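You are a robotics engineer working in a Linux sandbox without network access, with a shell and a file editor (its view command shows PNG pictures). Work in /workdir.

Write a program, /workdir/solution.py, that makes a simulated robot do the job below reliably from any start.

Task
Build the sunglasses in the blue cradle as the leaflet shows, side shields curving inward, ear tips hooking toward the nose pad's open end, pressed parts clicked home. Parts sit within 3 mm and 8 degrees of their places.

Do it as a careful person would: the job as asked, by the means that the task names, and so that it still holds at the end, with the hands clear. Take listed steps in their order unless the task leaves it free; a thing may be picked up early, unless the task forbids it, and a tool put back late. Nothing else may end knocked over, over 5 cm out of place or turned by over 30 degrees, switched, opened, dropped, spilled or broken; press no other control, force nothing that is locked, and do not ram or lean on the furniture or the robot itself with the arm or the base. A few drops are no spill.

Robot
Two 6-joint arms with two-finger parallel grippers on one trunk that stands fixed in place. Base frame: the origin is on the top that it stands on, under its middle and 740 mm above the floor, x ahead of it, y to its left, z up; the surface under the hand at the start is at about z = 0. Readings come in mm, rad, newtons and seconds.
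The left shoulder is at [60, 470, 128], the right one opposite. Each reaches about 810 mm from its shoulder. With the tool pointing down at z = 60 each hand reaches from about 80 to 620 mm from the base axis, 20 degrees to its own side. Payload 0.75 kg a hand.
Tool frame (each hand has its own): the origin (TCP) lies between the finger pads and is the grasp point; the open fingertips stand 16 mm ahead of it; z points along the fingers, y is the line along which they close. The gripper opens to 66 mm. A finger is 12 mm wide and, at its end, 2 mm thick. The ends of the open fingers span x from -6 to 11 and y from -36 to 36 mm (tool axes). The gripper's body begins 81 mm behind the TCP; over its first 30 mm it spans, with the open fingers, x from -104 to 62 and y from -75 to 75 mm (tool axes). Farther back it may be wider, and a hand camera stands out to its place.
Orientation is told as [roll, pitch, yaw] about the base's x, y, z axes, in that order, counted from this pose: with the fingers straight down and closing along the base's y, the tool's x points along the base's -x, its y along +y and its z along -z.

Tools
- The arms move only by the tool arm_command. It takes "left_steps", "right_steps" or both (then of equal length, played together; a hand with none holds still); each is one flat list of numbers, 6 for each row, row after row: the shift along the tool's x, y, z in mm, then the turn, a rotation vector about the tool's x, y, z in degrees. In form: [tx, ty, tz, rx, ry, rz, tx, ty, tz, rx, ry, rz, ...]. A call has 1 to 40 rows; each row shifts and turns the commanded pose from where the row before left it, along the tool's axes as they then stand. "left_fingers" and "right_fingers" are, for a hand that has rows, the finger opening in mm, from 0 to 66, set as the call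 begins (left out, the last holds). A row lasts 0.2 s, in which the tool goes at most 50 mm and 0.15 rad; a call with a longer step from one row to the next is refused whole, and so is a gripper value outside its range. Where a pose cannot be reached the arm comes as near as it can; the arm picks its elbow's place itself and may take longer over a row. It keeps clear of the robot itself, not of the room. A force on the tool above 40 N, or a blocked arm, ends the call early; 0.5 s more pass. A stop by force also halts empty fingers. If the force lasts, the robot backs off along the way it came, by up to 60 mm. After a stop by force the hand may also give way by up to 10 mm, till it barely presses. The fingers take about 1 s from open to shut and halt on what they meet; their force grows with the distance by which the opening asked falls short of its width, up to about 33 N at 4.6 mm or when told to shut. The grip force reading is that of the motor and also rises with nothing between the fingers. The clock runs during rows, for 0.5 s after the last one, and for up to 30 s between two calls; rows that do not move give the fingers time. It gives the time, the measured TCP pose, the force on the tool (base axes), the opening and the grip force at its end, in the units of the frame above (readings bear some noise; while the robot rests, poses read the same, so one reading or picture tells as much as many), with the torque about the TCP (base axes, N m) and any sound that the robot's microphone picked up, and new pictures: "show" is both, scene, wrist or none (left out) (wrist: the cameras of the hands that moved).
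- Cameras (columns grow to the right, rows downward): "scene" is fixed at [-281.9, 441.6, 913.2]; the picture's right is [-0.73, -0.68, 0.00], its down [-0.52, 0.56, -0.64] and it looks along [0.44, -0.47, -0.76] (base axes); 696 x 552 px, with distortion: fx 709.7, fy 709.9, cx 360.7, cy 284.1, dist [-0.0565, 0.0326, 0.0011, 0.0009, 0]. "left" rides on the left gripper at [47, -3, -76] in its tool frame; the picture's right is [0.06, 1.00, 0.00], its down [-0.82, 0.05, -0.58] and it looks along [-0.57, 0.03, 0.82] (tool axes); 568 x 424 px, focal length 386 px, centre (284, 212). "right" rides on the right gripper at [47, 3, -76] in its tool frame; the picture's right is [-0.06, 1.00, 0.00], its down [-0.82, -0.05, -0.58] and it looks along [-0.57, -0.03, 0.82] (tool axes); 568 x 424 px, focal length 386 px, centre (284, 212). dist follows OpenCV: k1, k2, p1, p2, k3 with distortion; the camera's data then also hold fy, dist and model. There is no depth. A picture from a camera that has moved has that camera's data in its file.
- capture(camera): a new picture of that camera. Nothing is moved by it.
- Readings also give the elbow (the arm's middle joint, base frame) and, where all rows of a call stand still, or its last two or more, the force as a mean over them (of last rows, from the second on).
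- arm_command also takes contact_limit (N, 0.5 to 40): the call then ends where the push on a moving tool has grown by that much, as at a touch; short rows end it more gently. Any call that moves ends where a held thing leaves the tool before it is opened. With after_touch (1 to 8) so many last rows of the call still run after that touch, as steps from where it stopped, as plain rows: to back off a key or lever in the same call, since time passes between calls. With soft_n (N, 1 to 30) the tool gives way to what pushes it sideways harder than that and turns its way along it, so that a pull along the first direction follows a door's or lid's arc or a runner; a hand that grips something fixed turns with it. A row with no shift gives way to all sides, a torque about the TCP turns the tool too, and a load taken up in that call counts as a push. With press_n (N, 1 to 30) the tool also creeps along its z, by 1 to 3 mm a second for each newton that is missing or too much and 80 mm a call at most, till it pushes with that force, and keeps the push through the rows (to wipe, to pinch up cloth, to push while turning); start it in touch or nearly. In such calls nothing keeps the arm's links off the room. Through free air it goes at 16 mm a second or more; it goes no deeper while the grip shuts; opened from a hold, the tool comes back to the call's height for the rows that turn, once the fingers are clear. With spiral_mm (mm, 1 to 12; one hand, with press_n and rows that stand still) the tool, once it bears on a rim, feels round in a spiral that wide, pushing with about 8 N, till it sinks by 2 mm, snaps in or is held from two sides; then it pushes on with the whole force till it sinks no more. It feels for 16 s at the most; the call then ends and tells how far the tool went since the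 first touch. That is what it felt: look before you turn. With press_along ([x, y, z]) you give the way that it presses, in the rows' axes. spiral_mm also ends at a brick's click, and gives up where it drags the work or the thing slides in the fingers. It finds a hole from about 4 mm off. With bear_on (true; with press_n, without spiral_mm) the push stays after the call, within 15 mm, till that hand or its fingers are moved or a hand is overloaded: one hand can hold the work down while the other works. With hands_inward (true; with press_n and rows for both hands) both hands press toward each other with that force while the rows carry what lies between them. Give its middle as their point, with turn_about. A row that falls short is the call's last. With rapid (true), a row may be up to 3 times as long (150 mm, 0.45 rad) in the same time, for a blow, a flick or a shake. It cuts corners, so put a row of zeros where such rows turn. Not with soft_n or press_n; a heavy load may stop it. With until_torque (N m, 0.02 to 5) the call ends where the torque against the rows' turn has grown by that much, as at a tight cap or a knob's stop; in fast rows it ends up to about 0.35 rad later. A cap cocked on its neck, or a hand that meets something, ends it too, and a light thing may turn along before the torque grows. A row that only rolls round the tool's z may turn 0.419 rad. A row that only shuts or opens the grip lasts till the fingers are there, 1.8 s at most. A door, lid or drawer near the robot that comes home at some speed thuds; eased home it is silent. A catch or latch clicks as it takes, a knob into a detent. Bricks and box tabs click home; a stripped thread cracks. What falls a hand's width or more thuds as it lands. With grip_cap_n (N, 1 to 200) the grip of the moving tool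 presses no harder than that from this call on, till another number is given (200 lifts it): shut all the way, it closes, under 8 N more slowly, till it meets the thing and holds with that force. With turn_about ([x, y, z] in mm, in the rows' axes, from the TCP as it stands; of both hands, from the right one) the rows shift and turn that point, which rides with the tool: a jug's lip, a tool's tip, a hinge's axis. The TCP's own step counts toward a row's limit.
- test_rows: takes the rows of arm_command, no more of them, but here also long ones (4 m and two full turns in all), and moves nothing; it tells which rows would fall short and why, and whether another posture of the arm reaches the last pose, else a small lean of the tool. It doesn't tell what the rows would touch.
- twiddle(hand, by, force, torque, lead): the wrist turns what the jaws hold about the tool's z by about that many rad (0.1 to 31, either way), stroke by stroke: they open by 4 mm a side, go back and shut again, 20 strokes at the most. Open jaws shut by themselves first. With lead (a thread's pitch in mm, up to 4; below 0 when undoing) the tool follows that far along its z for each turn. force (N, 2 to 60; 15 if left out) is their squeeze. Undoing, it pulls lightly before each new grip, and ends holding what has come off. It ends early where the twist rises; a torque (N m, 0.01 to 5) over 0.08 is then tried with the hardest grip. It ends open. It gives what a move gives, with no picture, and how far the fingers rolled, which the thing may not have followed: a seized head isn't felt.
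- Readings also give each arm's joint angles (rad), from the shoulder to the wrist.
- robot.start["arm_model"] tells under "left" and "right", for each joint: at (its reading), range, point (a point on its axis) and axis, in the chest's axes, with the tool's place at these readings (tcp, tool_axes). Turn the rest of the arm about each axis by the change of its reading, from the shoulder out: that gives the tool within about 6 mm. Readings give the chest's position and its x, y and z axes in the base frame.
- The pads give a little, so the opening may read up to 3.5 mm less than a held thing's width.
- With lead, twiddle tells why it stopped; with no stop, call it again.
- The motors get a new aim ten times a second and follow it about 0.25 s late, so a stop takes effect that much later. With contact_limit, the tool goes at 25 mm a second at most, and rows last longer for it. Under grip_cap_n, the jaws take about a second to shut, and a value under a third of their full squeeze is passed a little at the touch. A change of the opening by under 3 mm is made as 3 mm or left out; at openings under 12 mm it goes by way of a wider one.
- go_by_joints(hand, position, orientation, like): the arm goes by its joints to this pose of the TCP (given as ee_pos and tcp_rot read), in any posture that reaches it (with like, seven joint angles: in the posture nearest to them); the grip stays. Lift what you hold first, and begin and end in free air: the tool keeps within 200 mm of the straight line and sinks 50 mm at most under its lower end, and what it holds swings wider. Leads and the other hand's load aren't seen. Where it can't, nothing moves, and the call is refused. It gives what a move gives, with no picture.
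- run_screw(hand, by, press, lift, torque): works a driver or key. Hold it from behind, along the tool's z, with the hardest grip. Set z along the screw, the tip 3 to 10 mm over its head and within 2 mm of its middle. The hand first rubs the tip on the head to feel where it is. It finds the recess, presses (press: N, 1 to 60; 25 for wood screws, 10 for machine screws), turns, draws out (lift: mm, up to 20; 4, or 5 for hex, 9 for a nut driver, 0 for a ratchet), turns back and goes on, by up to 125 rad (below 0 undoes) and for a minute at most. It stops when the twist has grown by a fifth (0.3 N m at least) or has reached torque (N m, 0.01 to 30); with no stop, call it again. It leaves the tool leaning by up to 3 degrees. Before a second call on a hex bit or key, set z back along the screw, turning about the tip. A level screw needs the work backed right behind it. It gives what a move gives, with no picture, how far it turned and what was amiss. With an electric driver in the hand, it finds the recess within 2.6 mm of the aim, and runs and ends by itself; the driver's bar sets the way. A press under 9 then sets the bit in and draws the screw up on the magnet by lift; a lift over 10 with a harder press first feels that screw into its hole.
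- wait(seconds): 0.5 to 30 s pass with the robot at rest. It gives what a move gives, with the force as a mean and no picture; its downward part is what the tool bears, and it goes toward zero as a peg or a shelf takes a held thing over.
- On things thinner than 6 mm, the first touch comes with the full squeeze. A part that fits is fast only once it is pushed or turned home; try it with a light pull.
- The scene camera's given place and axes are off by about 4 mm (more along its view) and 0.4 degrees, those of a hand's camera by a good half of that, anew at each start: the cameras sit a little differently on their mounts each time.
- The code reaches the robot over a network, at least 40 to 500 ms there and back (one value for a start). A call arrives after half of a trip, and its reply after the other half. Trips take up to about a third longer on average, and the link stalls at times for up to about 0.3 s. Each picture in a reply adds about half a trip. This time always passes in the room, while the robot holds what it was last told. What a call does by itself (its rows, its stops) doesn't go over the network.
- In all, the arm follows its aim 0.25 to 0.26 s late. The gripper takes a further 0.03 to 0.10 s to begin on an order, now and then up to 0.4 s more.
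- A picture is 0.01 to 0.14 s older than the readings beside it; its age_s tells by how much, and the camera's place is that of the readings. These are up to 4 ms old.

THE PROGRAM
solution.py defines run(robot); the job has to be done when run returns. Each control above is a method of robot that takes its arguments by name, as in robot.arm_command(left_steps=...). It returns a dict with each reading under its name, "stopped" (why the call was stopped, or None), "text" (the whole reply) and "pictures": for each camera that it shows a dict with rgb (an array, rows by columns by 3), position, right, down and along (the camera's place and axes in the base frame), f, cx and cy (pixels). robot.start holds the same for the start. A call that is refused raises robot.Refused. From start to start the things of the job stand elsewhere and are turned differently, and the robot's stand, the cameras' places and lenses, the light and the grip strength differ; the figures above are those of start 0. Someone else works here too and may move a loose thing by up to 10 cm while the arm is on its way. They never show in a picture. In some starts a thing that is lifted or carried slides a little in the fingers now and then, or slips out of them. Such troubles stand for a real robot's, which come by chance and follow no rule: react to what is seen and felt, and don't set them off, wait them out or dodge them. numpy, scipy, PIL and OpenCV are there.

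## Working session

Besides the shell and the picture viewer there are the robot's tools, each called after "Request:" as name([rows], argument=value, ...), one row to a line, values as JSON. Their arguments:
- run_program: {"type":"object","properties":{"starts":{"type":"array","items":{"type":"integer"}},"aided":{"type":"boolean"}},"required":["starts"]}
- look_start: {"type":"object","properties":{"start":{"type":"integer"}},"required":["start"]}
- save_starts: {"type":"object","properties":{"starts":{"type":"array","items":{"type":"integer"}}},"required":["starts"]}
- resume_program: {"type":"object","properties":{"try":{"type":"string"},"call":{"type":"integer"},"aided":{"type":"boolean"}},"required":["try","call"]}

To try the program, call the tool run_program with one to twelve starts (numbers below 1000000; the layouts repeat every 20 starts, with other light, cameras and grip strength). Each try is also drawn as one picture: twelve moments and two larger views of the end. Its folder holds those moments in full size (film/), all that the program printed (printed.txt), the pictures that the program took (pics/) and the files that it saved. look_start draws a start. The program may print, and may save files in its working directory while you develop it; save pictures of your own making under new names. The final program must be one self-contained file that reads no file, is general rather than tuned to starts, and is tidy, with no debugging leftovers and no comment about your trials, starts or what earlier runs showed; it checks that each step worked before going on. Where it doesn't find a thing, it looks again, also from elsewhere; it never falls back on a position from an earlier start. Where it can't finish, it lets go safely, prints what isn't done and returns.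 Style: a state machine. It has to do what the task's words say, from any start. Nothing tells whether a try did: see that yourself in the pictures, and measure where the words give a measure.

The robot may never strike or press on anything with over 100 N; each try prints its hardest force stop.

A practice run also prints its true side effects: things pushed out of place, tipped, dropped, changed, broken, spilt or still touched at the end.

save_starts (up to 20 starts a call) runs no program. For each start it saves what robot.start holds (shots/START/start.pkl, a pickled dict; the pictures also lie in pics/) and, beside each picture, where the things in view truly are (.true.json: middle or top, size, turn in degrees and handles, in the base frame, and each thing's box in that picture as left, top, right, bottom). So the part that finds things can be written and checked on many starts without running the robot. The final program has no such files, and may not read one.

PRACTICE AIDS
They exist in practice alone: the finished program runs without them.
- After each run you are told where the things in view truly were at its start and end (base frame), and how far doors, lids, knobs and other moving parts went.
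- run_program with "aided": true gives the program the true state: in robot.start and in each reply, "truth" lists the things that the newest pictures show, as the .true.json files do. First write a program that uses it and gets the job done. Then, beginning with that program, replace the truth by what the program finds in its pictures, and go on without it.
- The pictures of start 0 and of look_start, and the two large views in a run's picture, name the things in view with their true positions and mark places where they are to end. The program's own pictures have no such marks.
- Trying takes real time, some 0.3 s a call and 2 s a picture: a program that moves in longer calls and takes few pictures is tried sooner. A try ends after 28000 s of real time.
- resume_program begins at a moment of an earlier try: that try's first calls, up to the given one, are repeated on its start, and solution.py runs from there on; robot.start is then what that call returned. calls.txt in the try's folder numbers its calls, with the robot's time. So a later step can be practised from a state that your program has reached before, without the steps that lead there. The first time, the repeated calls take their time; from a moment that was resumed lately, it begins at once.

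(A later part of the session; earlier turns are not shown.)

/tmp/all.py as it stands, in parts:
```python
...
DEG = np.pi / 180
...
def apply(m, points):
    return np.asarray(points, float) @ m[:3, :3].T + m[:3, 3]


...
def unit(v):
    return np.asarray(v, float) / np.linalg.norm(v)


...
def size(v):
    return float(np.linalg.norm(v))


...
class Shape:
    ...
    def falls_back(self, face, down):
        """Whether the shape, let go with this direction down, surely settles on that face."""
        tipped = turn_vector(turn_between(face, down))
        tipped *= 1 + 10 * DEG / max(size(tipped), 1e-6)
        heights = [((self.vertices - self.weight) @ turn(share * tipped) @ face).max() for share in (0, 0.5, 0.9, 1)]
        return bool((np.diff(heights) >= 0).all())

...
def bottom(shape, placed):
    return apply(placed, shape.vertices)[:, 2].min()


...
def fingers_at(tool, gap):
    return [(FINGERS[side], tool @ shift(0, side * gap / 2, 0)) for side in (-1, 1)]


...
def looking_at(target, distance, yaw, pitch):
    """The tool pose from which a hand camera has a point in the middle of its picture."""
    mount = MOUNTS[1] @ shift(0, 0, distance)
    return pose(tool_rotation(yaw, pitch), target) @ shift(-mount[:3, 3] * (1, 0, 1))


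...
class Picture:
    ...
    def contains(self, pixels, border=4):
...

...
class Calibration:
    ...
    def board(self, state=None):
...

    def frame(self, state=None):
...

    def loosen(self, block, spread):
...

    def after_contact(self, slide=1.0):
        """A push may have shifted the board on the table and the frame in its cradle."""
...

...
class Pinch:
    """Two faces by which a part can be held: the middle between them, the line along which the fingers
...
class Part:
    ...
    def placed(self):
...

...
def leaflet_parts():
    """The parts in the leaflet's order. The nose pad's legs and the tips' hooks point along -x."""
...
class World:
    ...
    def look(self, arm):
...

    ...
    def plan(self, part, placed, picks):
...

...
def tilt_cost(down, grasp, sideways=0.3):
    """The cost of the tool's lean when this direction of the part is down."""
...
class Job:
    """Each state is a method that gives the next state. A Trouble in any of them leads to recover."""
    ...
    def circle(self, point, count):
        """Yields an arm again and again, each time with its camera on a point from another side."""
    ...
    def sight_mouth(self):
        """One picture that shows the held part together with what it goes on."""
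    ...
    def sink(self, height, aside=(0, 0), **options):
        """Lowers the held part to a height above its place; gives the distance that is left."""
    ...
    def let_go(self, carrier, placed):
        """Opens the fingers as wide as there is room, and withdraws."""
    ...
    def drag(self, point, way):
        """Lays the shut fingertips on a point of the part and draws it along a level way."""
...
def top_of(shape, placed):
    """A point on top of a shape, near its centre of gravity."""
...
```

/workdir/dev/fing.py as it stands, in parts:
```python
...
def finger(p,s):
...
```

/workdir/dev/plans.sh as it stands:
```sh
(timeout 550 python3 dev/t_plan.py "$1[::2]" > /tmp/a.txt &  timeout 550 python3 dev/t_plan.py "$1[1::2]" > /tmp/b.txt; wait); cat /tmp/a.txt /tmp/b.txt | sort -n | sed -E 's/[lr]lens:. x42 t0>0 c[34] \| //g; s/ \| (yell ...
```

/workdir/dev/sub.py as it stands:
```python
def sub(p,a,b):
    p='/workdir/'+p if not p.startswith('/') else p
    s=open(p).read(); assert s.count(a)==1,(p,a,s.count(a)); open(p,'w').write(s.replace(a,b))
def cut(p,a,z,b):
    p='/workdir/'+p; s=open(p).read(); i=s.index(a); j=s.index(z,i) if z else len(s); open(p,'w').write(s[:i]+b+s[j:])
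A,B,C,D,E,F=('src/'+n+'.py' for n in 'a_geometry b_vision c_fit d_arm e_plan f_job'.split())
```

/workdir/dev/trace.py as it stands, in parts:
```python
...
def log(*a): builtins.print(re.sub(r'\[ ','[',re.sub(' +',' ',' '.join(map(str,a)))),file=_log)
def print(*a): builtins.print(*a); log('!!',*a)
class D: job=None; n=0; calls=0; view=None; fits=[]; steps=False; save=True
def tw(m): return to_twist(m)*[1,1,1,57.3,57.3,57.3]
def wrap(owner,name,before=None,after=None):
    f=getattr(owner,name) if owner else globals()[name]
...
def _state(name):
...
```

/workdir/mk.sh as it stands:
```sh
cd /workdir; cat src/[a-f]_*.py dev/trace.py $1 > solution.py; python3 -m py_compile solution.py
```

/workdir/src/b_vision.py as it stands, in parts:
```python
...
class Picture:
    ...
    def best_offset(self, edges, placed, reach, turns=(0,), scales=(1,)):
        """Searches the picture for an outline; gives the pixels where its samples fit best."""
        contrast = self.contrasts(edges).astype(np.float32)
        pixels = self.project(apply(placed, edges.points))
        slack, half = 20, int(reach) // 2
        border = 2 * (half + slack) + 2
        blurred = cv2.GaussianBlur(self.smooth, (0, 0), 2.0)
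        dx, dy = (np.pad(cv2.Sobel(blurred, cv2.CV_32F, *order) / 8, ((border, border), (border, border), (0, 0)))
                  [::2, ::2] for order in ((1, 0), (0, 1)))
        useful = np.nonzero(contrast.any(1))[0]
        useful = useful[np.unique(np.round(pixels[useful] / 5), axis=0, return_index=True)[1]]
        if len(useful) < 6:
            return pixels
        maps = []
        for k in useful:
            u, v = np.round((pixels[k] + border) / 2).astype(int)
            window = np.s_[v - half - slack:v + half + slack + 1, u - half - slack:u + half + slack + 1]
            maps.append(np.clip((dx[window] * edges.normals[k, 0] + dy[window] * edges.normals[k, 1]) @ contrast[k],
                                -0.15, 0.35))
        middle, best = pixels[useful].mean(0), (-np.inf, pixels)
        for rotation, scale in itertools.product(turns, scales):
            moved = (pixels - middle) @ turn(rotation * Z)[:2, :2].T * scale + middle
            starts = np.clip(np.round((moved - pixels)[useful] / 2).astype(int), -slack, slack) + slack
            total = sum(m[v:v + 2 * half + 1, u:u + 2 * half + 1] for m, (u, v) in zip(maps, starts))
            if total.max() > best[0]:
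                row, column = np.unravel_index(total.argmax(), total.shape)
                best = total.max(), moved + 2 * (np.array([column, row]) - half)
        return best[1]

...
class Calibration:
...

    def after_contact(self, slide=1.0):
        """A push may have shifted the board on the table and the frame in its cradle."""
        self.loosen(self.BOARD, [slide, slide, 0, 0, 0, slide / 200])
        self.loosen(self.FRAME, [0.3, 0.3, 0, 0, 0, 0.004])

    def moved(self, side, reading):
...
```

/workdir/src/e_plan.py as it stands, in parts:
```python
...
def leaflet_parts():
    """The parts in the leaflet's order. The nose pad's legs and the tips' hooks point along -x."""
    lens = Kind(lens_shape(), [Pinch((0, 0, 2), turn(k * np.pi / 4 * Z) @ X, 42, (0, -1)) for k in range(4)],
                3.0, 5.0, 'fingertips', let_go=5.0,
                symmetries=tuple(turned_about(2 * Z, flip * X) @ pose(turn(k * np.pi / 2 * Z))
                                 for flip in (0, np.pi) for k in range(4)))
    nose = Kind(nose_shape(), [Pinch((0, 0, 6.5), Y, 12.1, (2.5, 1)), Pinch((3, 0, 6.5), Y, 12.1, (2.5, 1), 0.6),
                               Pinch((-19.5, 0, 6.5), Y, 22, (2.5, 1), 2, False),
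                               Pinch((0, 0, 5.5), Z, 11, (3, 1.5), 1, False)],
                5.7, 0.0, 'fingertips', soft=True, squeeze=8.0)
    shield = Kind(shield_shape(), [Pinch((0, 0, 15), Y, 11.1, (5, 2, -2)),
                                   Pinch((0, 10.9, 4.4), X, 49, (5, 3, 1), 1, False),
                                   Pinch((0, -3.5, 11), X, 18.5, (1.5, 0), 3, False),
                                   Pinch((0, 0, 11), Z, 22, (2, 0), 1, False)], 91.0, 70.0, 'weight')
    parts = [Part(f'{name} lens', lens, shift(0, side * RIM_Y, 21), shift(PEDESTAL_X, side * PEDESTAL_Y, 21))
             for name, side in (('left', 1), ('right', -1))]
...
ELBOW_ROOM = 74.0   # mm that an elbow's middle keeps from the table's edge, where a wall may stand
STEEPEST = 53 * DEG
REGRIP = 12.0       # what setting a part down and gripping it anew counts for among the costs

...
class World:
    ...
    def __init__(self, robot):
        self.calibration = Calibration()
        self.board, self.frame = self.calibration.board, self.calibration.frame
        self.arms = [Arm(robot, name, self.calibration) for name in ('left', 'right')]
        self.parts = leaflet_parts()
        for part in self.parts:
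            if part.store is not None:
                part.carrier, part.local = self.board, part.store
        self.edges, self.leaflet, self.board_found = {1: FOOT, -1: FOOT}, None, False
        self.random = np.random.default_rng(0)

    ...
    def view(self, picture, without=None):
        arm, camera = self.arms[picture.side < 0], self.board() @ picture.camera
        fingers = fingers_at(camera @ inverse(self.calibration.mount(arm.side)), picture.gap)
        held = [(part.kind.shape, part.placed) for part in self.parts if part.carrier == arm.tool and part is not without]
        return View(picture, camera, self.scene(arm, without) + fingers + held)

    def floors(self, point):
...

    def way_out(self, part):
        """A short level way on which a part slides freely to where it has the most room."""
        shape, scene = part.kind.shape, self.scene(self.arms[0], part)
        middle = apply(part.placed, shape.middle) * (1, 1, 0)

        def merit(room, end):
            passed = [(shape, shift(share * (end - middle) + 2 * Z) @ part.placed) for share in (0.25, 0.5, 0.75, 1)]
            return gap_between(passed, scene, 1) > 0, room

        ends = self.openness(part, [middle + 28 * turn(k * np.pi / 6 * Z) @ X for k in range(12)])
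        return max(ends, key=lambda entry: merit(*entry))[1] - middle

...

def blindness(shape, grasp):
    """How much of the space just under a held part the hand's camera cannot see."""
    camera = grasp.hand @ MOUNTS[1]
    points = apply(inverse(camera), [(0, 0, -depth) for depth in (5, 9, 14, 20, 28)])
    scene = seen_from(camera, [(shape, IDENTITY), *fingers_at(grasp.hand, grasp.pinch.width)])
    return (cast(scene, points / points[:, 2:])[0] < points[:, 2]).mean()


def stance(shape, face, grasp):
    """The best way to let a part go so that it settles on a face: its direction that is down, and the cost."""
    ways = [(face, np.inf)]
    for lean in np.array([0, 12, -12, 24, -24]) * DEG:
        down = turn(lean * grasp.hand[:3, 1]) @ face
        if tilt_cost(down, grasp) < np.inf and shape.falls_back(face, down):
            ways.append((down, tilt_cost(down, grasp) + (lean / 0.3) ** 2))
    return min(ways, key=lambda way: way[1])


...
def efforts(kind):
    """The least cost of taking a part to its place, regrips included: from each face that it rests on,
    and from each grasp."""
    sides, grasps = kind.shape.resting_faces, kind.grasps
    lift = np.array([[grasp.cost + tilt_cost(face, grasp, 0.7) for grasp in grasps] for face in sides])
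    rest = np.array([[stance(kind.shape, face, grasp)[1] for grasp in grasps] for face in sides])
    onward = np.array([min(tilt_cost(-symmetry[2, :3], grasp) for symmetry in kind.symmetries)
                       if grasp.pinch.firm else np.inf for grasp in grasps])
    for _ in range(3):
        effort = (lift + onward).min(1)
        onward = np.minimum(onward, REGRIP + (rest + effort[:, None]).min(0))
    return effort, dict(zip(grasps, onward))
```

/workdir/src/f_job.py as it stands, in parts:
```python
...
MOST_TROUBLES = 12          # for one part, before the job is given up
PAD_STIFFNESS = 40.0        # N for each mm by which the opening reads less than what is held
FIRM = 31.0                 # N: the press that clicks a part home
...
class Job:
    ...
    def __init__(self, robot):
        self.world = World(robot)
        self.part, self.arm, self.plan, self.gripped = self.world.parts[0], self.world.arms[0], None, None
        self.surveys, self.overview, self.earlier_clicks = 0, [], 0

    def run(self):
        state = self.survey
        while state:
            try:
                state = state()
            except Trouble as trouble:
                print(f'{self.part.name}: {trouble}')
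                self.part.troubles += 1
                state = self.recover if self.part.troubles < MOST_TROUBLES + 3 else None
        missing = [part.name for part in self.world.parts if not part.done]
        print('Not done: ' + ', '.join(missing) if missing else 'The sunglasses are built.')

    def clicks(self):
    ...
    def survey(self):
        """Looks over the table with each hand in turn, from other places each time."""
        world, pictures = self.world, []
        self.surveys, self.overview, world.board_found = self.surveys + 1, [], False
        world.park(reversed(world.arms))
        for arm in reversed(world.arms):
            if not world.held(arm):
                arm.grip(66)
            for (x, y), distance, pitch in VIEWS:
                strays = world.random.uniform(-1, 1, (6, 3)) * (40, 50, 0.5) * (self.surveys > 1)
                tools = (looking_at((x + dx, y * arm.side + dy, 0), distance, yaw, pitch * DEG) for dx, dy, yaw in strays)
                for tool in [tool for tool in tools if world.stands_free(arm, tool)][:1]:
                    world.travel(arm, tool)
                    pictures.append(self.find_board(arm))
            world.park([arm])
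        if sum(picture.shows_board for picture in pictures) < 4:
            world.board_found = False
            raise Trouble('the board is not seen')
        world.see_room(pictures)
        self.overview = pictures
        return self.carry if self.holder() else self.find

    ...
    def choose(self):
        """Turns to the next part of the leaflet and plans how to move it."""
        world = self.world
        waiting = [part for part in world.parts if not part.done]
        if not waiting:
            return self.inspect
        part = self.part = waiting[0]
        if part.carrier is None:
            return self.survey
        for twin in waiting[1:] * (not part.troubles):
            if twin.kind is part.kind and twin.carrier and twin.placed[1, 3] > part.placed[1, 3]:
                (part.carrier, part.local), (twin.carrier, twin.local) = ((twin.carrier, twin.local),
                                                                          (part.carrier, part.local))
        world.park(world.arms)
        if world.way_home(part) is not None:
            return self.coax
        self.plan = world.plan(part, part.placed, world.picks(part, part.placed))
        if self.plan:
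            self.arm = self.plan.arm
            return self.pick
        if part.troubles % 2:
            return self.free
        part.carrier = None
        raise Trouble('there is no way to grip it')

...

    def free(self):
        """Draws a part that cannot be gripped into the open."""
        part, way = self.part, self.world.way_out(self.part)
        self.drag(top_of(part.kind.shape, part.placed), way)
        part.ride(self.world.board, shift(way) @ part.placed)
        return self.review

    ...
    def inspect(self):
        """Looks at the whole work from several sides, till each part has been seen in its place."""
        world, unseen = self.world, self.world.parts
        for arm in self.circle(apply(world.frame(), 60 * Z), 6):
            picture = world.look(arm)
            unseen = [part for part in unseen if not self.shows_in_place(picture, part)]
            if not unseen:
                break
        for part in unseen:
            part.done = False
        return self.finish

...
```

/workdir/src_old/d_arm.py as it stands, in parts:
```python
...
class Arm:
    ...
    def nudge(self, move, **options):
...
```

```bash
cd /workdir; PYTHONPATH=dev python3 - <<'EOF'
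from sub import *
sub(E, '''def blindness(shape, grasp):''', '''def floor_cost(shape, down, grasp, sideways=0.3):
    """The same for a shape that touches a floor, which the fingers have to stay above."""
    fingers = [apply(placed, finger.vertices) for finger, placed in fingers_at(grasp.hand, grasp.pinch.width)]
    room = (shape.vertices @ down).max() - (np.vstack(fingers) @ down).max()
    return tilt_cost(down, grasp, sideways) if room > 0.7 else np.inf


def blindness(shape, grasp):''')
sub(E, '''        if tilt_cost(down, grasp) < np.inf and shape.falls_back(face, down):
            ways.append((down, tilt_cost(down, grasp) + (lean / 0.3) ** 2))''',
'''        if tilt_cost(down, grasp) < np.inf and shape.falls_back(face, down):
            ways.append((down, floor_cost(shape, down, grasp) + (lean / 0.3) ** 2))''')
sub(E, '''[[grasp.cost + tilt_cost(face, grasp, 0.7) for grasp in grasps] for face in sides]''', '''[[grasp.cost + floor_cost(kind.shape, face, grasp, 0.7) for grasp in grasps] for face in sides]''')
sub(E, '''Pinch((-19.5, 0, 6.5), Y, 22, (2.5, 1), 2, False)''', '''Pinch((-19.5, 0, 6.5), Y, 22, (2.5, 1, -0.5), 2, False)''')
EOF
sh dev/plans.sh "list(range(20))" > /tmp/plans_after.txt; diff <(sed -E 's/ \[[0-9]+s\]//g' /tmp/plans_before.txt) <(sed -E 's/ \[[0-9]+s\]//g' /tmp/plans_after.txt) | cut -c1-250; python3 /tmp/eff.py | sed -n 6,14p
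```

```text
7c7
< 6 nose:l y12 t23>10 c5 | lshield:l x49 t40>38 c9 REST tilt 12 | lshield:l y11 t0>0 c6 | rshield:r x49 t0>0 c21 REST tilt 90 | rshield:r x49 t20>46 c9 REST tilt 24 | rshield:r y11 t20>20 c7 | yellow:l y9 t10>10 c4 | green:r y9 t10>10 c5
---
> 6 nose:l y12 t23>10 c5 | lshield:l x49 t30>36 c9 REST tilt 24 | lshield:l y11 t0>0 c6 | rshield:r x49 t0>0 c21 REST tilt 90 | rshield:r x49 t20>46 c9 REST tilt 24 | rshield:r y11 t20>20 c7 | yellow:l y9 t10>10 c4 | green:r y9 t10>10 c5
17c17
< 16 nose:r y12 t4>0 c5 | lshield:r x49 t20>46 c10 REST tilt 24 | lshield:l y11 t10>10 c8 | rshield:r y11 t20>20 c5 | yellow:l y9 t10>10 c5 | green:r y9 t10>10 c4
---
> 16 nose:r y12 t4>0 c5 | lshield:r x49 t30>36 c10 REST tilt 24 | lshield:r y11 t10>10 c7 | rshield:r y11 t20>20 c5 | yellow:l y9 t10>10 c5 | green:r y9 t10>10 c4
nose pad 524 [[0.0, 0.0, 1.0], [-0.06, 0.0, -1.0], [0.17, -0.99, 0.0], [0.17, 0.99, -0.0], [1.0, -0.0, -0.0], [-1.0, -0.0, -0.0]]
  old [22.3  0.  20.2 20.2 17.3  3.5]
  new [22.3  0.  20.2 20.2 17.3  3.5]
     [0. 0. 1.] (-19.5, 0, 6.5) [0. 1. 0.] tilt 50 floor 1.0 -> face 5
     [-0.06  0.   -1.  ] (0, 0, 6.5) [0. 1. 0.] tilt 4 floor 4.1 -> face place
     [ 0.17 -0.99  0.  ] (0, 0, 5.5) [0. 0. 1.] tilt 40 floor 1.5 -> face 5
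     [ 0.17  0.99 -0.  ] (0, 0, 5.5) [0. 0. 1.] tilt 40 floor 1.5 -> face 5
     [ 1. -0. -0.] (-19.5, 0, 6.5) [0. 1. 0.] tilt 40 floor 20.5 -> face 1
     [-1. -0. -0.] (0, 0, 6.5) [0. 1. 0.] tilt 50 floor 18.0 -> face place
```

```bash
cd /workdir; (timeout 560 python3 dev/t_rand.py "[26,15,0]" > /tmp/c.txt & timeout 560 python3 dev/t_rand.py "[20,39]" > /tmp/d.txt; wait); cat /tmp/c.txt /tmp/d.txt
```

```text
26 nose pad@175,-146,14 tilt180 R R ok | left shield@291,11,9 tilt90 R ok | right shield@190,192,16 tilt117 R R ok
15 nose pad@225,174,17 tilt90 NONE[4s] R R ok | left shield@195,-195,20 tilt0 ok | right shield@136,225,16 tilt117 R ok
0 nose pad@188,239,24 tilt90 R ok | left shield@266,23,16 tilt117 NONE[4s] R R ok | right shield@174,214,20 tilt180 R R ok
20 nose pad@155,-236,14 tilt180 R ok | left shield@254,-272,7 tilt117 R R ok | right shield@119,64,20 tilt0 R ok
39 nose pad@197,160,14 tilt180 NONE[6s] R R ok | left shield@245,168,20 tilt180 R R ok | right shield@114,171,18 tilt90 R ok
```

```bash
cd /workdir; PYTHONPATH=dev python3 - <<'EOF'
from sub import *
sub(E, '(lean / 0.3) ** 2', '(lean / 0.22) ** 2')
EOF
grep -n "!!\|^== " runs/047_start206/log.txt | tail -32 | cut -c1-120; tail -30 runs/047_start206/log.txt | cut -c1-150; cat dev/tr.py; tail -3 runs/047_start206/calls.txt | cut -c1-200; ls runs/047_start206/pics | tail -6
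```

```text
505:== choose [right shield] t=1048 call=659 cpu=110 wall=20:57:43
508:== pick [right shield] t=1056 call=660 cpu=117 wall=20:58:01
519:== lift [right shield] t=1088 call=677 cpu=117 wall=20:58:25
527:== carry [right shield] t=1096 call=684 cpu=119 wall=20:58:38
529:== set_down [right shield] t=1100 call=686 cpu=119 wall=20:58:43
538:== review [right shield] t=1122 call=705 cpu=120 wall=20:59:09
546:== choose [right shield] t=1147 call=711 cpu=122 wall=20:59:34
549:== pick [right shield] t=1155 call=712 cpu=123 wall=20:59:39
560:== lift [right shield] t=1179 call=728 cpu=124 wall=20:59:59
566:== carry [right shield] t=1189 call=737 cpu=124 wall=21:00:12
568:== insert [right shield] t=1197 call=739 cpu=125 wall=21:00:20
584:== check [right shield] t=1249 call=787 cpu=126 wall=21:01:23
587:== choose [right shield] t=1250 call=788 cpu=127 wall=21:01:25
590:== pick [yellow ear tip] t=1255 call=789 cpu=127 wall=21:01:29
601:== lift [yellow ear tip] t=1276 call=805 cpu=128 wall=21:01:54
609:== carry [yellow ear tip] t=1284 call=812 cpu=129 wall=21:02:11
612:== insert [yellow ear tip] t=1288 call=814 cpu=129 wall=21:02:18
654:!! yellow ear tip: it does not click
655:== recover [yellow ear tip] t=1359 call=882 cpu=134 wall=21:04:59
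659:== carry [yellow ear tip] t=1367 call=889 cpu=134 wall=21:05:18
661:== insert [yellow ear tip] t=1370 call=891 cpu=134 wall=21:05:25
693:== check [yellow ear tip] t=1428 call=945 cpu=138 wall=21:07:41
700:== choose [yellow ear tip] t=1436 call=949 cpu=139 wall=21:07:50
703:== pick [green ear tip] t=1440 call=950 cpu=140 wall=21:07:54
714:== lift [green ear tip] t=1462 call=966 cpu=140 wall=21:08:21
720:== carry [green ear tip] t=1471 call=974 cpu=141 wall=21:08:47
722:== insert [green ear tip] t=1475 call=976 cpu=141 wall=21:08:57
741:== check [green ear tip] t=1516 call=1014 cpu=143 wall=21:10:44
751:== choose [green ear tip] t=1529 call=1020 cpu=145 wall=21:11:04
752:== inspect [green ear tip] t=1529 call=1020 cpu=145 wall=21:11:04
768:== finish [green ear tip] t=1547 call=1024 cpu=148 wall=21:11:30
770:!! The sunglasses are built.
 pic 130 R True [(0, 0.92, 318)] board [197.31 18.33] -0.6 frame [1.42 3.61 -0.59]
 track green moved [-1.22 -3.35 -1.72] [-3.87 0.16 -2.11] at [2.78 -71.3 104.84] out 1.00/1.00 filled 1.00
 grip 66 -> 66.1
 travel right to [134. -56. 258.] err [-0.1 0.4 8.3]
 pic 131 R True [(0, 0.89, 471)] board [197.26 18.19] -0.6 frame [1.42 3.46 -0.55]
 track green moved [-0.97 -3.23 -0.74] [1.24 -0.33 -1.6 ] at [3.22 -68.95 105.81] out 0.60/0.60 filled 1.00
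 travel right to [218. -124. 243.] err [-0.1 -0.4 9.3]
 pic 132 R True [(0, 0.75, 713), (24, 0.74, 727), (50, 0.79, 728)] board [196.82 18.26] -0.7 frame [1.29 3.49 -0.57]
 track green moved [-0.34 -2.92 -2.45] [1.2 -0.37 -2.33] at [3.87 -68.76 104.1 ] out 0.90/0.93 filled 1.00
== choose [green ear tip] t=1529 call=1020 cpu=145 wall=21:11:04
== inspect [green ear tip] t=1529 call=1020 cpu=145 wall=21:11:04
 grip 66 -> 66.1
 travel right to [140. 7. 187.] err [0.3 2.3 9.2]
 pic 133 R True [(0, 0.79, 463)] board [197.05 18.52] -0.7 frame [1.25 3.49 -0.56]
 track brown moved [-0.72 0.11 -0.31] [0.74 0.23 -0. ] at [-0.73 34.12 20.69] out 1.00/1.00 filled 0.97
 track brown moved [-0.22 -0.54 -1.42] [4.36 1.38 -0. ] at [-0.26 -34.39 19.59] out 0.98/0.98 filled 0.97
 track orange moved [-0.92 -1.15 1.74] [-4.18 -1.25 0.51] at [6.73 -1.49 25.96] out 0.59/0.75 filled 0.99
 track red moved [-0.17 0.02 -0.39] [0.16 1.68 3.89] at [2.35 66.07 19.64] out 0.94/0.98 filled 0.99
 track blue moved [0.11 -0.16 -0.42] [0.94 0.9 -2.72] at [3.15 -66.29 19.59] out 0.86/0.86 filled 1.00
 track black moved [0.02 0.78 0.57] [2.3 -0.71 -0.24] at [4.15 67.22 30.72] out 0.89/0.93 filled 1.00
 track black moved [0.4 -1.77 -1.31] [1.7 0.11 -0.64] at [4.38 -67.43 28.59] out 0.87/0.89 filled 0.99
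 track yellow moved [-1.31 -3.36 3. ] [1.78 0.73 0.69] at [2.44 63.45 109.41] out 0.69/0.72 filled 1.00
 track green moved [-1.61 -3.18 -1.03] [0.39 -1.79 -2.8 ] at [3.2 -69.46 105.74] out 0.94/0.94 filled 1.00
 travel right to [236. -86. 213.] err [-0.1 0.1 13.2]
 pic 134 R True [(0, 0.8, 554)] board [196.59 18.64] -0.7 frame [1.22 3.44 -0.55]
 track green moved [0.04 -3.36 -1.5 ] [1.35 -0.39 -2.01] at [4.27 -69.08 105.06] out 0.92/0.94 filled 1.00
== finish [green ear tip] t=1547 call=1024 cpu=148 wall=21:11:30
 travel right to [260. -400. 230.] err [0.8 0. 2.8]
!! The sunglasses are built.
end t 1552.2 calls 1025 pics 134 cpu 148
exec(open('/workdir/dev/lib.py').read())
_parts=leaflet_parts()
def shape_of(k):
    if k in (-1,1): return FINGERS[k]
    if k in globals(): return globals()[k]
    if k=='mat': return WALL
    return next(p.kind.shape for p in _parts if p.kind.shape.material==k)
def load_t(f):
    d=pickle.load(open(f,'rb'))
    p=Picture(dict(rgb=d['rgb'],f=d['f'],cx=d['c'][0]+.5,cy=d['c'][1]+.5),d['side'],None,d['gap'])
    return shape_of(d['shape']),d['guess'],d['spread'],View(p,d['camera'],[(shape_of(k),m) for k,m in d['others']]),d['result']
1086 1546.1 s arm_command
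1087 1547.0 s arm_command
1088 1552.2 s arm_command
966_left.json
966_left.png
987_left.json
987_left.png
991_left.json
991_left.png
```

```bash
cd /workdir; python3 - <<'EOF'
import glob,re,numpy as np
for f in sorted(glob.glob('runs/04[2-8]_*/log.txt')):
    v=np.array([[float(x) for x in m.split()] for m in re.findall(r'pic .* frame \[([^\]]*)\]',open(f).read())])
    if len(v)>30:
        s=np.hypot(v[:,0],v[:,1]); 
        if s.max()>1.1: print(f[5:-8],len(v),'max %.1f end %.1f'%(s.max(),s[-1]),v[s.argmax()], 'yawmax',np.abs(v[:,2]).max())
EOF
cat dev/x_askew.py; cat dev/trace.py | head -70
```

```text
042_start109 94 max 1.2 end 0.7 [ 0.02 -1.16  0.16] yawmax 1.06
042_start132 86 max 1.2 end 0.7 [ 0.83 -0.87 -0.16] yawmax 0.58
042_start138 112 max 1.3 end 0.3 [-0.95  0.86 -0.03] yawmax 0.76
042_start157 94 max 1.2 end 0.5 [-0.86  0.86  0.03] yawmax 0.79
046_start0 68 max 1.1 end 0.8 [ 0.59 -0.94 -0.13] yawmax 0.46
047_start206 134 max 4.3 end 3.6 [ 1.51  4.01 -0.72] yawmax 0.8
047_start216 113 max 1.5 end 0.8 [ 0.28 -1.48  0.15] yawmax 0.86
047_start217 116 max 1.2 end 0.2 [-0.08  1.15 -0.58] yawmax 0.97
047_start219 106 max 1.2 end 0.1 [ 0.38  1.11 -0.12] yawmax 0.55
048_start229 94 max 1.4 end 0.8 [ 0.52 -1.34  0.3 ] yawmax 0.96
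048_start238 104 max 1.2 end 0.5 [-0.82  0.83  0.08] yawmax 0.76
048_start239 116 max 1.3 end 0.7 [-0.96  0.94  0.08] yawmax 0.86

# ---- practice only: lenses alone; the first release of each is made beside the rim
_init=Job.__init__
def _i(self,robot):
    _init(self,robot)
    D.rng=np.random.default_rng(int(abs(robot.start['left_ee_pos'][0]*10+robot.start['right_ee_pos'][1]*1000)))
    for k,p in enumerate(self.world.parts): p.done=k>1
    D.left=self.world.parts[:2]
Job.__init__=_i
Job.inspect=lambda self:self.finish
_lg=Job.let_go
def _l(self,carrier,placed):
    arm=self.arm
    if self.part in D.left:
        D.left.remove(self.part); v=turn(D.rng.uniform(0,7)*Z)@X*D.rng.uniform(3.5,7); v[1]=np.clip(v[1],-5,5)
        log('   BEFORE tip',apply(inverse(self.world.frame())@arm.tool(),FINGERTIP)); arm.go(shift(0,0,8)@arm.aim); arm.lower(self.holding(6,v[:2]),self.part.local[:3,3],stride=2); log('   ASKEW',v)
    log('   RELEASE tip',apply(inverse(self.world.frame())@arm.tool(),FINGERTIP))
    _lg(self,carrier,placed)
Job.let_go=_l


# ================= development wrapper (not part of the final program)
import builtins,re,time,pickle,traceback
_log=open('log.txt','w',buffering=1); np.set_printoptions(precision=2,suppress=True,linewidth=250)
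def log(*a): builtins.print(re.sub(r'\[ ','[',re.sub(' +',' ',' '.join(map(str,a)))),file=_log)
def print(*a): builtins.print(*a); log('!!',*a)
class D: job=None; n=0; calls=0; view=None; fits=[]; steps=False; save=True
def tw(m): return to_twist(m)*[1,1,1,57.3,57.3,57.3]
def wrap(owner,name,before=None,after=None):
    f=getattr(owner,name) if owner else globals()[name]
    @functools.wraps(f)
    def g(*a,**k):
        if before: before(*a,**k)
        r=f(*a,**k)
        if after: after(r,*a,**k)
        return r
    setattr(owner,name,g) if owner else globals().__setitem__(name,g)
def draw(pic,scene,name,ks):
    im=cv2.resize(np.ascontiguousarray(pic.rgb),None,fx=2,fy=2,interpolation=cv2.INTER_CUBIC)
    for k in ks:
        e=pic.edges(scene,k)
        for p,o in zip(pic.project(apply(scene[k][1],e.points)),e.outline):
            cv2.circle(im,tuple(int(v) for v in ((p+.5)*2-.5)*16),12,(255,0,255) if o else (0,255,0),-1,cv2.LINE_AA,4)
    cv2.imwrite(name+'.jpg',im[::-1,::-1,::-1],[1,88])
def now(): return max(a.reply['time_s'] for a in D.job.world.arms)
def _state(name):
    def b(self): D.job=self; log(f'== {name} [{self.part.name}] t={now():.0f} call={D.calls} cpu={time.process_time():.0f} wall={time.strftime("%H:%M:%S")}')
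    return b
for _n in 'survey find choose pick lift carry insert set_down check press recover inspect finish put_aside review coax free'.split(): wrap(Job,_n,_state(_n))
def _call(r,a,control,**k):
    extra=[l for l in a.reply['text'].split('\n') if 'as far as' in l or not l.startswith(('left','right','chest','time_s','picture','hardest','stops so'))]
    if extra and not k.get('show'): log('   reply',extra)
def _count(a,control,**k): D.calls+=1
wrap(Arm,'call',_count,_call)
_c=Arm.call
def _cc(a,control,**k):
    try: _c(a,control,**k)
    except Trouble: _call(None,a,control); log('   joints',backward(a.side,a.reading),'gap',a.gap,'F',a.force); raise
Arm.call=_cc
def _pic(p,a): D.n+=1; p.n=D.n; D.truth=a.reply.get('truth')
wrap(Arm,'picture',None,_pic)
def _fb(r,c,p,st,h,search): p.tries=getattr(p,'tries',[])+[(search,round(float(r[0]),2),r[1])]
wrap(Calibration,'fit_board',None,_fb)
def _take(p,w,_):
    log(f' pic {p.n} {"L" if p.side>0 else "R"}',p.shows_board,p.tries,'board',w.board()[:2,3],'%.1f'%tw(w.board())[5],'frame',tw(inverse(w.board())@w.frame())[[0,1,5]])
    if not p.shows_board or p.n<=10:
        v=w.view(p); draw(p,seen_from(v.camera,[(BOARD,w.board()),(FRAME,w.frame())]+v.others),f'o{p.n:03d}_board',[0,1])
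wrap(World,'take_in',None,_take)
def _track(r,shape,guess,spread,view):
    w=D.job.world; p=view.picture; P=guess if r is None else r; p.k=getattr(p,'k',0)+1
    m=apply(P,shape.middle)-apply(guess,shape.middle)
    log(f'   track {shape.material}','NONE' if r is None else '','moved',m,turn_vector(P[:3,:3]@guess[:3,:3].T)*57.3,'at',apply(inverse(w.frame())@P,(0,0,0)),'out %.2f/%.2f filled %.2f'%(agreement(shape,P,[view]),agreement(shape,P,[view],1.5),Evidence(view,shape,guess,14).filled(P)))
    draw(p,seen_from(view.camera,[(shape,P)]+view.others),f'o{p.n:03d}_{p.k}{shape.material}',[0,2])
    if D.save: pickle.dump(dict(rgb=p.rgb,f=p.focal,c=p.centre,side=p.side,gap=p.gap,camera=view.camera,guess=guess,spread=spread,result=r,shape=key(shape),others=[(key(s),m) for s,m in view.others]),open(f't{p.n:03d}_{p.k}.pkl','wb'))
def key(s):
    for n in 'BOARD FRAME TABLE LEAFLET STANDS GRIPPER LINK'.split():
        if s is globals()[n]: return n
    for k in (-1,1):
        if s is FINGERS[k]: return k
    return s.material
wrap(None,'track',None,_track)
def _rec(r,shape,middle,floors,views):
    P,lead=r; w=D.job.world
    log('   recognise',shape.material,floors,len(views),'lead %.2f'%lead,None if P is None else (apply(P,shape.middle),'tilt %.0f yaw %.0f'%(angle(P[:3,2],Z)/DEG,np.arctan2(P[1,0],P[0,0])/DEG)))
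    if len(views)==2: pickle.dump((shape.material,floors,middle,'',[dict(rgb=v.picture.rgb,f=v.picture.focal,c=v.picture.centre,side=v.picture.side,camera=v.camera,others=[(key(s),m) for s,m in v.others]) for v in views]),open(f'r{D.n:03d}.pkl','wb'))
    if P is not None:
        for v in views: draw(v.picture,seen_from(v.camera,[(shape,P)]+v.others),f'o{v.picture.n:03d}_rec',[0])
wrap(None,'recognise',None,_rec)
wrap(None,'sightings',None,lambda r,s,v:log('   sightings',s.material,[p.round() for p in r[:5]]))
```

```bash
cd /workdir; PYTHONPATH=dev python3 - <<'EOF'
from sub import *
sub(B, '''    def after_contact(self, slide=1.0):
        """A push may have shifted the board on the table and the frame in its cradle."""
        self.loosen(self.BOARD, [slide, slide, 0, 0, 0, slide / 200])
        self.loosen(self.FRAME, [0.3, 0.3, 0, 0, 0, 0.004])
''', '''    def after_contact(self, slide=1.0, play=0.3):
        """A push may have shifted the board on the table and the frame in its cradle."""
        self.loosen(self.BOARD, [slide, slide, 0, 0, 0, slide / 200])
        self.loosen(self.FRAME, [play, play, 0, 0, 0, play / 75])
''')
sub(E, '''    def way_out(self, part):''', '''    def way_to_cradle(self):
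        """The level way back for the frame, if it lies farther aside than its cradle lets it; otherwise None."""
        way = (self.board() - self.frame())[:3, 3] * (1, 1, 0)
        return way if size(way) > CRADLE_PLAY else None

    def way_out(self, part):''')
sub(E, '''STEEPEST = 53 * DEG
''', '''CRADLE_PLAY = 2.2   # mm: seen farther aside than this, the frame lies on the ridge of its cradle
STEEPEST = 53 * DEG
''')
sub(F, '''        missing = [part.name for part in self.world.parts if not part.done]
''', '''        missing = [part.name for part in self.world.parts if not part.done]
        missing += ['frame back in its cradle'] * (self.world.way_to_cradle() is not None)
''')
sub(F, '''        self.surveys, self.overview, self.earlier_clicks = 0, [], 0
''', '''        self.surveys, self.overview, self.earlier_clicks, self.nudges = 0, [], 0, 0
''')
sub(F, '''        waiting = [part for part in world.parts if not part.done]
        if not waiting:
''', '''        waiting = [part for part in world.parts if not part.done]
        if world.way_to_cradle() is not None and self.nudges < MOST_NUDGES and not any(
                part.kind.shape.is_round for part in waiting):
            return self.nudge
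        if not waiting:
''')
sub(F, '''    def free(self):''', '''    def nudge(self):
        """Draws the frame back into its cradle, by the lens on the side that lies on the ridge."""
        world, way = self.world, self.world.way_to_cradle()
        self.nudges += 1
        lens = min(world.parts[:2], key=lambda lens: lens.placed[:3, 3] @ way)
        self.drag(top_of(lens.kind.shape, lens.placed) + 4 * Z, way + unit(way))
        world.calibration.after_contact(play=size(way))
        for arm in self.circle(apply(world.frame(), 20 * Z), 2):
            world.look(arm)
        return self.choose

    def free(self):''')
sub(F, '''PAD_STIFFNESS =''', '''MOST_NUDGES = 3             # of the frame, when it has come out of its cradle
PAD_STIFFNESS =''')
EOF
cat > dev/x_nudge.py <<'EOF'

# ---- practice only: all parts are in place; the frame lies on the ridge
_init=Job.__init__
def _i(self,robot):
    _init(self,robot); w=self.world
    for p in w.parts: p.done=True; p.carrier,p.local=w.frame,p.place
    w.calibration.after_contact(0,2.0); self.part=w.parts[-1]
Job.__init__=_i
wrap(Job,'nudge',_state('nudge'))
EOF
sed -i "s/review coax free'.split()/review coax free nudge'.split()/" dev/trace.py; sed -i "/wrap(Job,'nudge'/d" dev/x_nudge.py; sh mk.sh dev/x_nudge.py
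```

```text
(no output)
```

Request:
resume_program(try="047_start206", call=1088)

```text
start 206: the program crashed; ended at 1626 s after 50 calls; force stops 0; side effects: none; picture: runs/049_start206/film.png
truly, at the start (base frame, mm): black side shield middle [55.0, 249.0, 9.0], turned -50.0 degrees; black side shield middle [69.0, -261.0, 9.0], turned -117.0 degrees; brown lens middle [120.0, 150.0, 23.0], turned -90.0 degrees; red temple arm middle [230.0, -113.0, 59.0], turned -90.0 degrees; yellow ear tip middle [222.0, 225.0, 39.0], turned -90.0 degrees; brown lens middle [120.0, -110.0, 23.0], turned -90.0 degrees; blue temple arm middle [230.0, 157.0, 59.0], turned -90.0 degrees; green ear tip middle [222.0, -185.0, 39.0], turned -90.0 degrees; orange nose pad middle [278.0, 179.0, 13.0], turned 103.0 degrees
truly, at the end (base frame, mm): black side shield middle [199.0, 85.0, 46.0], turned 89.0 degrees; black side shield middle [199.0, -41.0, 41.0], turned -90.0 degrees; brown lens middle [195.0, 57.0, 26.0], turned -91.0 degrees; red temple arm middle [199.0, 87.0, 76.0], turned -91.0 degrees; yellow ear tip middle [191.0, 85.0, 135.0], turned -90.0 degrees; brown lens middle [195.0, -11.0, 24.0], turned -90.0 degrees; blue temple arm middle [199.0, -45.0, 71.0], turned -91.0 degrees; green ear tip middle [191.0, -46.0, 130.0], turned -92.0 degrees; orange nose pad middle [194.0, 22.0, 32.0], turned -88.0 degrees; white frame front middle [195.0, 23.0, 26.0], turned -90.0 degrees; sunglasses board middle [175.0, 20.0, 17.0], turned -90.0 degrees; sunglasses leaflet middle [461.0, -22.0, 133.0], turned -81.0 degrees
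Traceback (most recent call last):
  File "solution.py", line 2437, in run
    try: _run(robot)
         ~~~~^^^^^^^
  File "solution.py", line 2334, in run
    Job(robot).run()
    ~~~~~~~~~~~~~~^^
  File "solution.py", line 1834, in run
    state = state()
  File "solution.py", line 2349, in g
    r=f(*a,**k)
  File "solution.py", line 2245, in nudge
    self.drag(top_of(lens.kind.shape, lens.placed) + 4 * Z, way + unit(way))
    ~~~~~~~~~^^^^^^^^^^^^^^^^^^^^^^^^^^^^^^^^^^^^^^^^^^^^^^^^^^^^^^^^^^^^^^^
  File "solution.py", line 2219, in drag
    arm, hand = self.poise(point, way)
                ~~~~~~~~~~^^^^^^^^^^^^
  File "solution.py", line 2199, in poise
    world.look(arm)
    ~~~~~~~~~~^^^^^
  File "solution.py", line 1508, in look
    return self.take_in(arm.picture())
           ~~~~~~~~~~~~^^^^^^^^^^^^^^^
  File "solution.py", line 2349, in g
    r=f(*a,**k)
  File "solution.py", line 1504, in take_in
    self.calibration.see_board(picture, seen_from(self.board(), self.around(arm)), self.held(arm))
    ~~~~~~~~~~~~~~~~~~~~~~~~~~^^^^^^^^^^^^^^^^^^^^^^^^^^^^^^^^^^^^^^^^^^^^^^^^^^^^^^^^^^^^^^^^^^^^
  File "solution.py", line 755, in see_board
    share, count, *estimate = self.fit_board(picture, standing, held, search)
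                              ~~~~~~~~~~~~~~^^^^^^^^^^^^^^^^^^^^^^^^^^^^^^^^^
  File "solution.py", line 2349, in g
    r=f(*a,**k)
  File "solution.py", line 739, in fit_board
    pixels = picture.best_offset(both, at['board'], search, np.arange(-4, 5, 2) * DEG * search / 50,
  File "solution.py", line 581, in best_offset
    total = sum(m[v:v + 2 * half + 1, u:u + 2 * half + 1] for m, (u, v) in zip(maps, starts))
ValueError: operands could not be broadcast together with shapes (25,0) (25,25)
```

```bash
cd /workdir; PYTHONPATH=dev python3 - <<'EOF'
from sub import *
sub(B, "useful = np.nonzero(contrast.any(1))[0]", "useful = np.nonzero(contrast.any(1) & self.contains(pixels))[0]")
sub(F, '''            except Trouble as trouble:
                print''', '''            except (Trouble, ValueError, cv2.error) as trouble:     # a fit that breaks down is a trouble too
                print''')
EOF
sh mk.sh dev/x_nudge.py; tail -25 runs/049_start206/log.txt | head -14 | cut -c1-170
```

```text
 arm, hand = self.poise(point, way)
 ~~~~~~~~~~^^^^^^^^^^^^
 File "solution.py", line 2199, in poise
 world.look(arm)
 ~~~~~~~~~~^^^^^
 File "solution.py", line 1508, in look
 return self.take_in(arm.picture())
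 ~~~~~~~~~~~~^^^^^^^^^^^^^^^
 File "solution.py", line 2349, in g
 r=f(*a,**k)
 File "solution.py", line 1504, in take_in
 self.calibration.see_board(picture, seen_from(self.board(), self.around(arm)), self.held(arm))
 ~~~~~~~~~~~~~~~~~~~~~~~~~~^^^^^^^^^^^^^^^^^^^^^^^^^^^^^^^^^^^^^^^^^^^^^^^^^^^^^^^^^^^^^^^^^^^^
 File "solution.py", line 755, in see_board
```

Request:
resume_program(try="047_start206", call=1088)

```text
start 206: the program ran to its end; ended at 1692 s after 89 calls; force stops 0; side effects: none; picture: runs/050_start206/film.png
truly, at the start (base frame, mm): black side shield middle [55.0, 249.0, 9.0], turned -50.0 degrees; black side shield middle [69.0, -261.0, 9.0], turned -117.0 degrees; brown lens middle [120.0, 150.0, 23.0], turned -90.0 degrees; red temple arm middle [230.0, -113.0, 59.0], turned -90.0 degrees; yellow ear tip middle [222.0, 225.0, 39.0], turned -90.0 degrees; brown lens middle [120.0, -110.0, 23.0], turned -90.0 degrees; blue temple arm middle [230.0, 157.0, 59.0], turned -90.0 degrees; green ear tip middle [222.0, -185.0, 39.0], turned -90.0 degrees; orange nose pad middle [278.0, 179.0, 13.0], turned 103.0 degrees
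truly, at the end (base frame, mm): black side shield middle [198.0, 82.0, 41.0], turned 89.0 degrees; black side shield middle [198.0, -44.0, 41.0], turned -90.0 degrees; brown lens middle [194.0, 53.0, 23.0], turned -91.0 degrees; red temple arm middle [198.0, 86.0, 71.0], turned -91.0 degrees; yellow ear tip middle [190.0, 86.0, 131.0], turned -90.0 degrees; brown lens middle [194.0, -15.0, 23.0], turned -90.0 degrees; blue temple arm middle [198.0, -47.0, 71.0], turned -91.0 degrees; green ear tip middle [190.0, -46.0, 130.0], turned -92.0 degrees; orange nose pad middle [193.0, 19.0, 30.0], turned -88.0 degrees; white frame front middle [194.0, 19.0, 24.0], turned -90.0 degrees; sunglasses leaflet middle [461.0, -22.0, 133.0], turned -81.0 degrees; sunglasses board middle [175.0, 20.0, 17.0], turned -90.0 degrees
The sunglasses are built.
```

```bash
cd /workdir; grep -n "nudge" -A45 runs/050_start206/log.txt | cut -c1-150
```

```text
31:== nudge [green ear tip] t=1603 call=22 cpu=3 wall=23:39:44
32- touch left [198.85 54.17 29.12] [-1.82 -3.97 -0. ] tilt 25
33- grip 0 -> 0.0
34- travel left to [208. 52. 172.] err [0.4 -1.6 8.8]
35- lower left 2.6 err [-0.41 -0.02] rot [0.31 -0.02 -0.06] n 10 F [1.7 -2.2 3.9] gap 0.0
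36- pic 11 L False [(0, 0.54, 160), (24, 0.55, 173), (50, 0.54, 177)] board [196.72 17.11] -0.7 frame [1.37 3.08 -0.47]
37- lower left 0.6 err [-0.42 -0.25] rot [0.27 -0.12 -0.23] n 3 F [0.6 -0.7 4.9] gap 0.0
38- lower left 6.2 err [-0.1 0.13] rot [0.58 -0.33 -0.3 ] n 6 F [3.9 -6.9 7.9] gap 0.0
39- steps -0.9,0.1,-7.5/5 -0.6,0.2,-6.5/8 -0.6,0.3,-6.2/11 -0.5,0.6,-6.0/14 -0.5,0.7,-6.0/14 -0.1,0.1,-6.2/8
40- rise 150 n 12 worst [2.05 3.5 ] gap 0.0
41- grip 66 -> 66.1
42- grip 66 -> 66.1
43- travel left to [121. 38. 193.] err [0.1 -0.2 10.6]
44- pic 12 L True [(0, 0.66, 487), (24, 0.73, 462), (50, 0.73, 462)] board [197.95 17.55] -0.8 frame [0.05 -0.8 -0.29]
45- travel left to [233. 128. 173.] err [0.8 -0.6 5.2]
46- pic 13 L True [(0, 0.89, 584)] board [196.92 17.29] -0.5 frame [-0.1 -0.8 -0.1]
47-== choose [green ear tip] t=1668 call=66 cpu=5 wall=23:41:18
48-== inspect [green ear tip] t=1668 call=66 cpu=5 wall=23:41:18
49- grip 66 -> 66.1
50- travel left to [139. 30. 187.] err [-0.3 -0.7 8.8]
51- pic 14 L True [(0, 0.76, 437)] board [197.13 17.31] -0.5 frame [-0.19 -0.78 -0.09]
52- track brown moved [-0.8 -0.14 -1.67] [-0.25 -1.8 0. ] at [-0.73 33.84 19.33] out 1.00/1.00 filled 0.92
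53- track brown moved [-0.07 -0.4 -1.99] [2.47 0.87 0. ] at [-0.1 -34.32 19.01] out 1.00/1.00 filled 0.99
54- track orange moved [-0.92 0.03 1.72] [-0.42 1.91 -0.18] at [6.39 -0.05 25.44] out 0.86/0.89 filled 0.99
55- track red moved [-0.79 0.04 -0.55] [-1.45 2.94 1.57] at [0.65 64.68 19.53] out 1.00/1.00 filled 1.00
56- track blue moved [0.17 -1. -2.08] [0.65 0.92 -3.42] at [3.38 -66.42 17.93] out 0.95/0.97 filled 1.00
57- track black moved [0.28 0.51 -0.99] [0.5 -0.04 -0.41] at [4.31 66.61 29.04] out 0.85/0.87 filled 0.99
58- track black moved [0.72 -1.48 -1.8 ] [-0.92 -0.37 -0.78] at [4.76 -67.65 28.26] out 0.87/0.89 filled 0.99
59- track yellow moved [-0.42 0.15 0.21] [-0.06 1.25 0.01] at [3.06 66.12 106.53] out 0.95/0.95 filled 1.00
60- track green moved [0.14 -0.53 -1.77] [-0.27 -0.15 -2.74] at [4.19 -67.04 104.75] out 0.79/0.88 filled 1.00
61- travel left to [232. 124. 213.] err [0.4 -0.3 8.4]
62- pic 15 L True [(0, 0.94, 587)] board [196.74 17.12] -0.5 frame [-0.23 -0.81 -0.07]
63- track red moved [0.53 1.19 -0.07] [1.7 -0.31 0.78] at [4.77 68.7 19.95] out 0.69/0.69 filled 1.00
64-== finish [green ear tip] t=1687 call=70 cpu=10 wall=23:41:42
65- travel left to [260. 400. 230.] err [1.7 -0.1 1.9]
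66-!! The sunglasses are built.
67-end t 1691.8 calls 71 pics 15 cpu 10
```

```bash
cd /workdir; PYTHONPATH=dev python3 - <<'EOF'
from sub import *
sub(F, '''        if world.way_to_cradle() is not None and self.nudges < MOST_NUDGES and not any(
                part.kind.shape.is_round for part in waiting):
            return self.nudge
''', '''        if self.to_be_nudged():
            return self.nudge
''')
sub(F, '''    def nudge(self):''', '''    def to_be_nudged(self):
        world = self.world
        return (world.way_to_cradle() is not None and self.nudges < MOST_NUDGES
                and all(lens.done for lens in world.lenses))

    def nudge(self):''')
sub(F, "min(world.parts[:2], key=", "min(world.lenses, key=")
sub(F, '''                break
        for part in unseen:
''', '''                break
        if self.to_be_nudged():
            return self.nudge
        for part in unseen:
''')
sub(E, '''        self.parts = leaflet_parts()
''', '''        self.parts = leaflet_parts()
        self.lenses = [part for part in self.parts if part.kind.shape.is_round]
''')
EOF
awk 'length>120{print FILENAME": "FNR": "length}' src/*.py; python3 -m pyflakes --version 2>&1 | head -1; cat > /tmp/unused.py <<'EOF'
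import ast,re,glob,collections
src=''.join(open(f).read() for f in sorted(glob.glob('/workdir/src/[a-f]_*.py')))
t=ast.parse(src); words=collections.Counter(re.findall(r'[A-Za-z_]\w*',src))
for n in ast.walk(t):
    if isinstance(n,(ast.FunctionDef,ast.ClassDef)) and words[n.name]<2: print('unused def',n.name)
    if isinstance(n,ast.Name) and isinstance(n.ctx,ast.Store) and words[n.id]<2: print('unused name',n.id)
    if isinstance(n,ast.FunctionDef):
        stores={m.id for m in ast.walk(n) if isinstance(m,ast.Name) and isinstance(m.ctx,ast.Store)}|{a.arg for a in n.args.args}
        loads={m.id for m in ast.walk(n) if isinstance(m,ast.Name) and isinstance(m.ctx,ast.Load)}
        for v in stores-loads-{'_','self'}: print('unused local',n.name,v)
attrs=collections.Counter(n.attr for n in ast.walk(t) if isinstance(n,ast.Attribute) and isinstance(n.ctx,ast.Load))
for a in {n.attr for n in ast.walk(t) if isinstance(n,ast.Attribute) and isinstance(n.ctx,ast.Store)}:
    if not attrs[a]: print('unused attr',a)
EOF
python3 /tmp/unused.py; cat dev/x_drop.py
```

```text
src/e_plan.py: 187: 122
src/f_job.py: 60: 122
src/f_job.py: 342: 121
python3.13: No module named pyflakes

# ---- practice only: the hand opens on the way, once for each chosen part
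_init=Job.__init__
def _i(self,robot):
    _init(self,robot); w=self.world
    D.rng=np.random.default_rng(int(abs(robot.start['left_ee_pos'][0]*10+robot.start['right_ee_pos'][1]*1000)))
    todo,drops=MODES[D.rng.integers(len(MODES))]
    log('MODE',todo,drops)
    for k,p in enumerate(w.parts): p.done=k not in todo
    D.drops=[w.parts[k] for k in drops]
Job.__init__=_i
_carry=Job.carry
def _c2(self):
    if self.part in D.drops:
        D.drops.remove(self.part); w,arm=self.world,self.plan.arm
        h=w.headroom(arm,self.holding(0),arm.gap,w.scene(arm),w.held(arm)) or 60
        a,b=arm.tool(),self.holding(h+10)
        for k in range(30):
            s=D.rng.uniform(0,1); t=blend(a,b,s); t=shift(0,0,3*k)@t
            if w.strain(arm,t)<np.inf and w.room(arm,t,arm.gap,w.scene(arm),w.held(arm))>15: break
        w.travel(arm,t); log('DROP',self.part.name,s,self.part.placed[:3,3])
        arm.grip(min(66,arm.gap+25)); arm.grip(0)
        raise Trouble('injected drop')
    return _carry(self)
Job.carry=_c2
Job.inspect=lambda self:self.finish
MODES=[((0,1),(0,1)),((3,4),(3,4)),((3,4,7,8),(7,8)),((2,3,5),(2,5))]
```

```bash
cd /workdir; PYTHONPATH=dev python3 - <<'EOF'
from sub import *
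sub(E, '''        held = [(part.kind.shape, part.placed) for part in self.parts if part.carrier == arm.tool and part is not without]
''', '''        held = [(part.kind.shape, part.placed) for part in self.parts
                if part.carrier == arm.tool and part is not without]
''')
sub(F, '''                tools = (looking_at((x + dx, y * arm.side + dy, 0), distance, yaw, pitch * DEG) for dx, dy, yaw in strays)
''', '''                tools = (looking_at((x + dx, y * arm.side + dy, 0), distance, yaw, pitch * DEG)
                         for dx, dy, yaw in strays)
''')
sub(F, '''        part = self.part
        self.sink(14, near=4)
        self.sight_mouth()
        self.sink(bottom(part.kind.shape, self.plan.settled) - bottom(part.kind.shape, self.plan.target) - 0.5, stride=3)
        self.let_go(self.world.board, self.plan.settled)
''', '''        shape, plan = self.part.kind.shape, self.plan
        self.sink(14, near=4)
        self.sight_mouth()
        self.sink(bottom(shape, plan.settled) - bottom(shape, plan.target) - 0.5, stride=3)
        self.let_go(self.world.board, plan.settled)
''')
EOF
awk 'length>120{print FILENAME": "FNR": "length}' src/*.py; sh mk.sh dev/x_drop.py; rm -rf /tmp/src_051; cp -r src /tmp/src_051
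```

```text
(no output)
```

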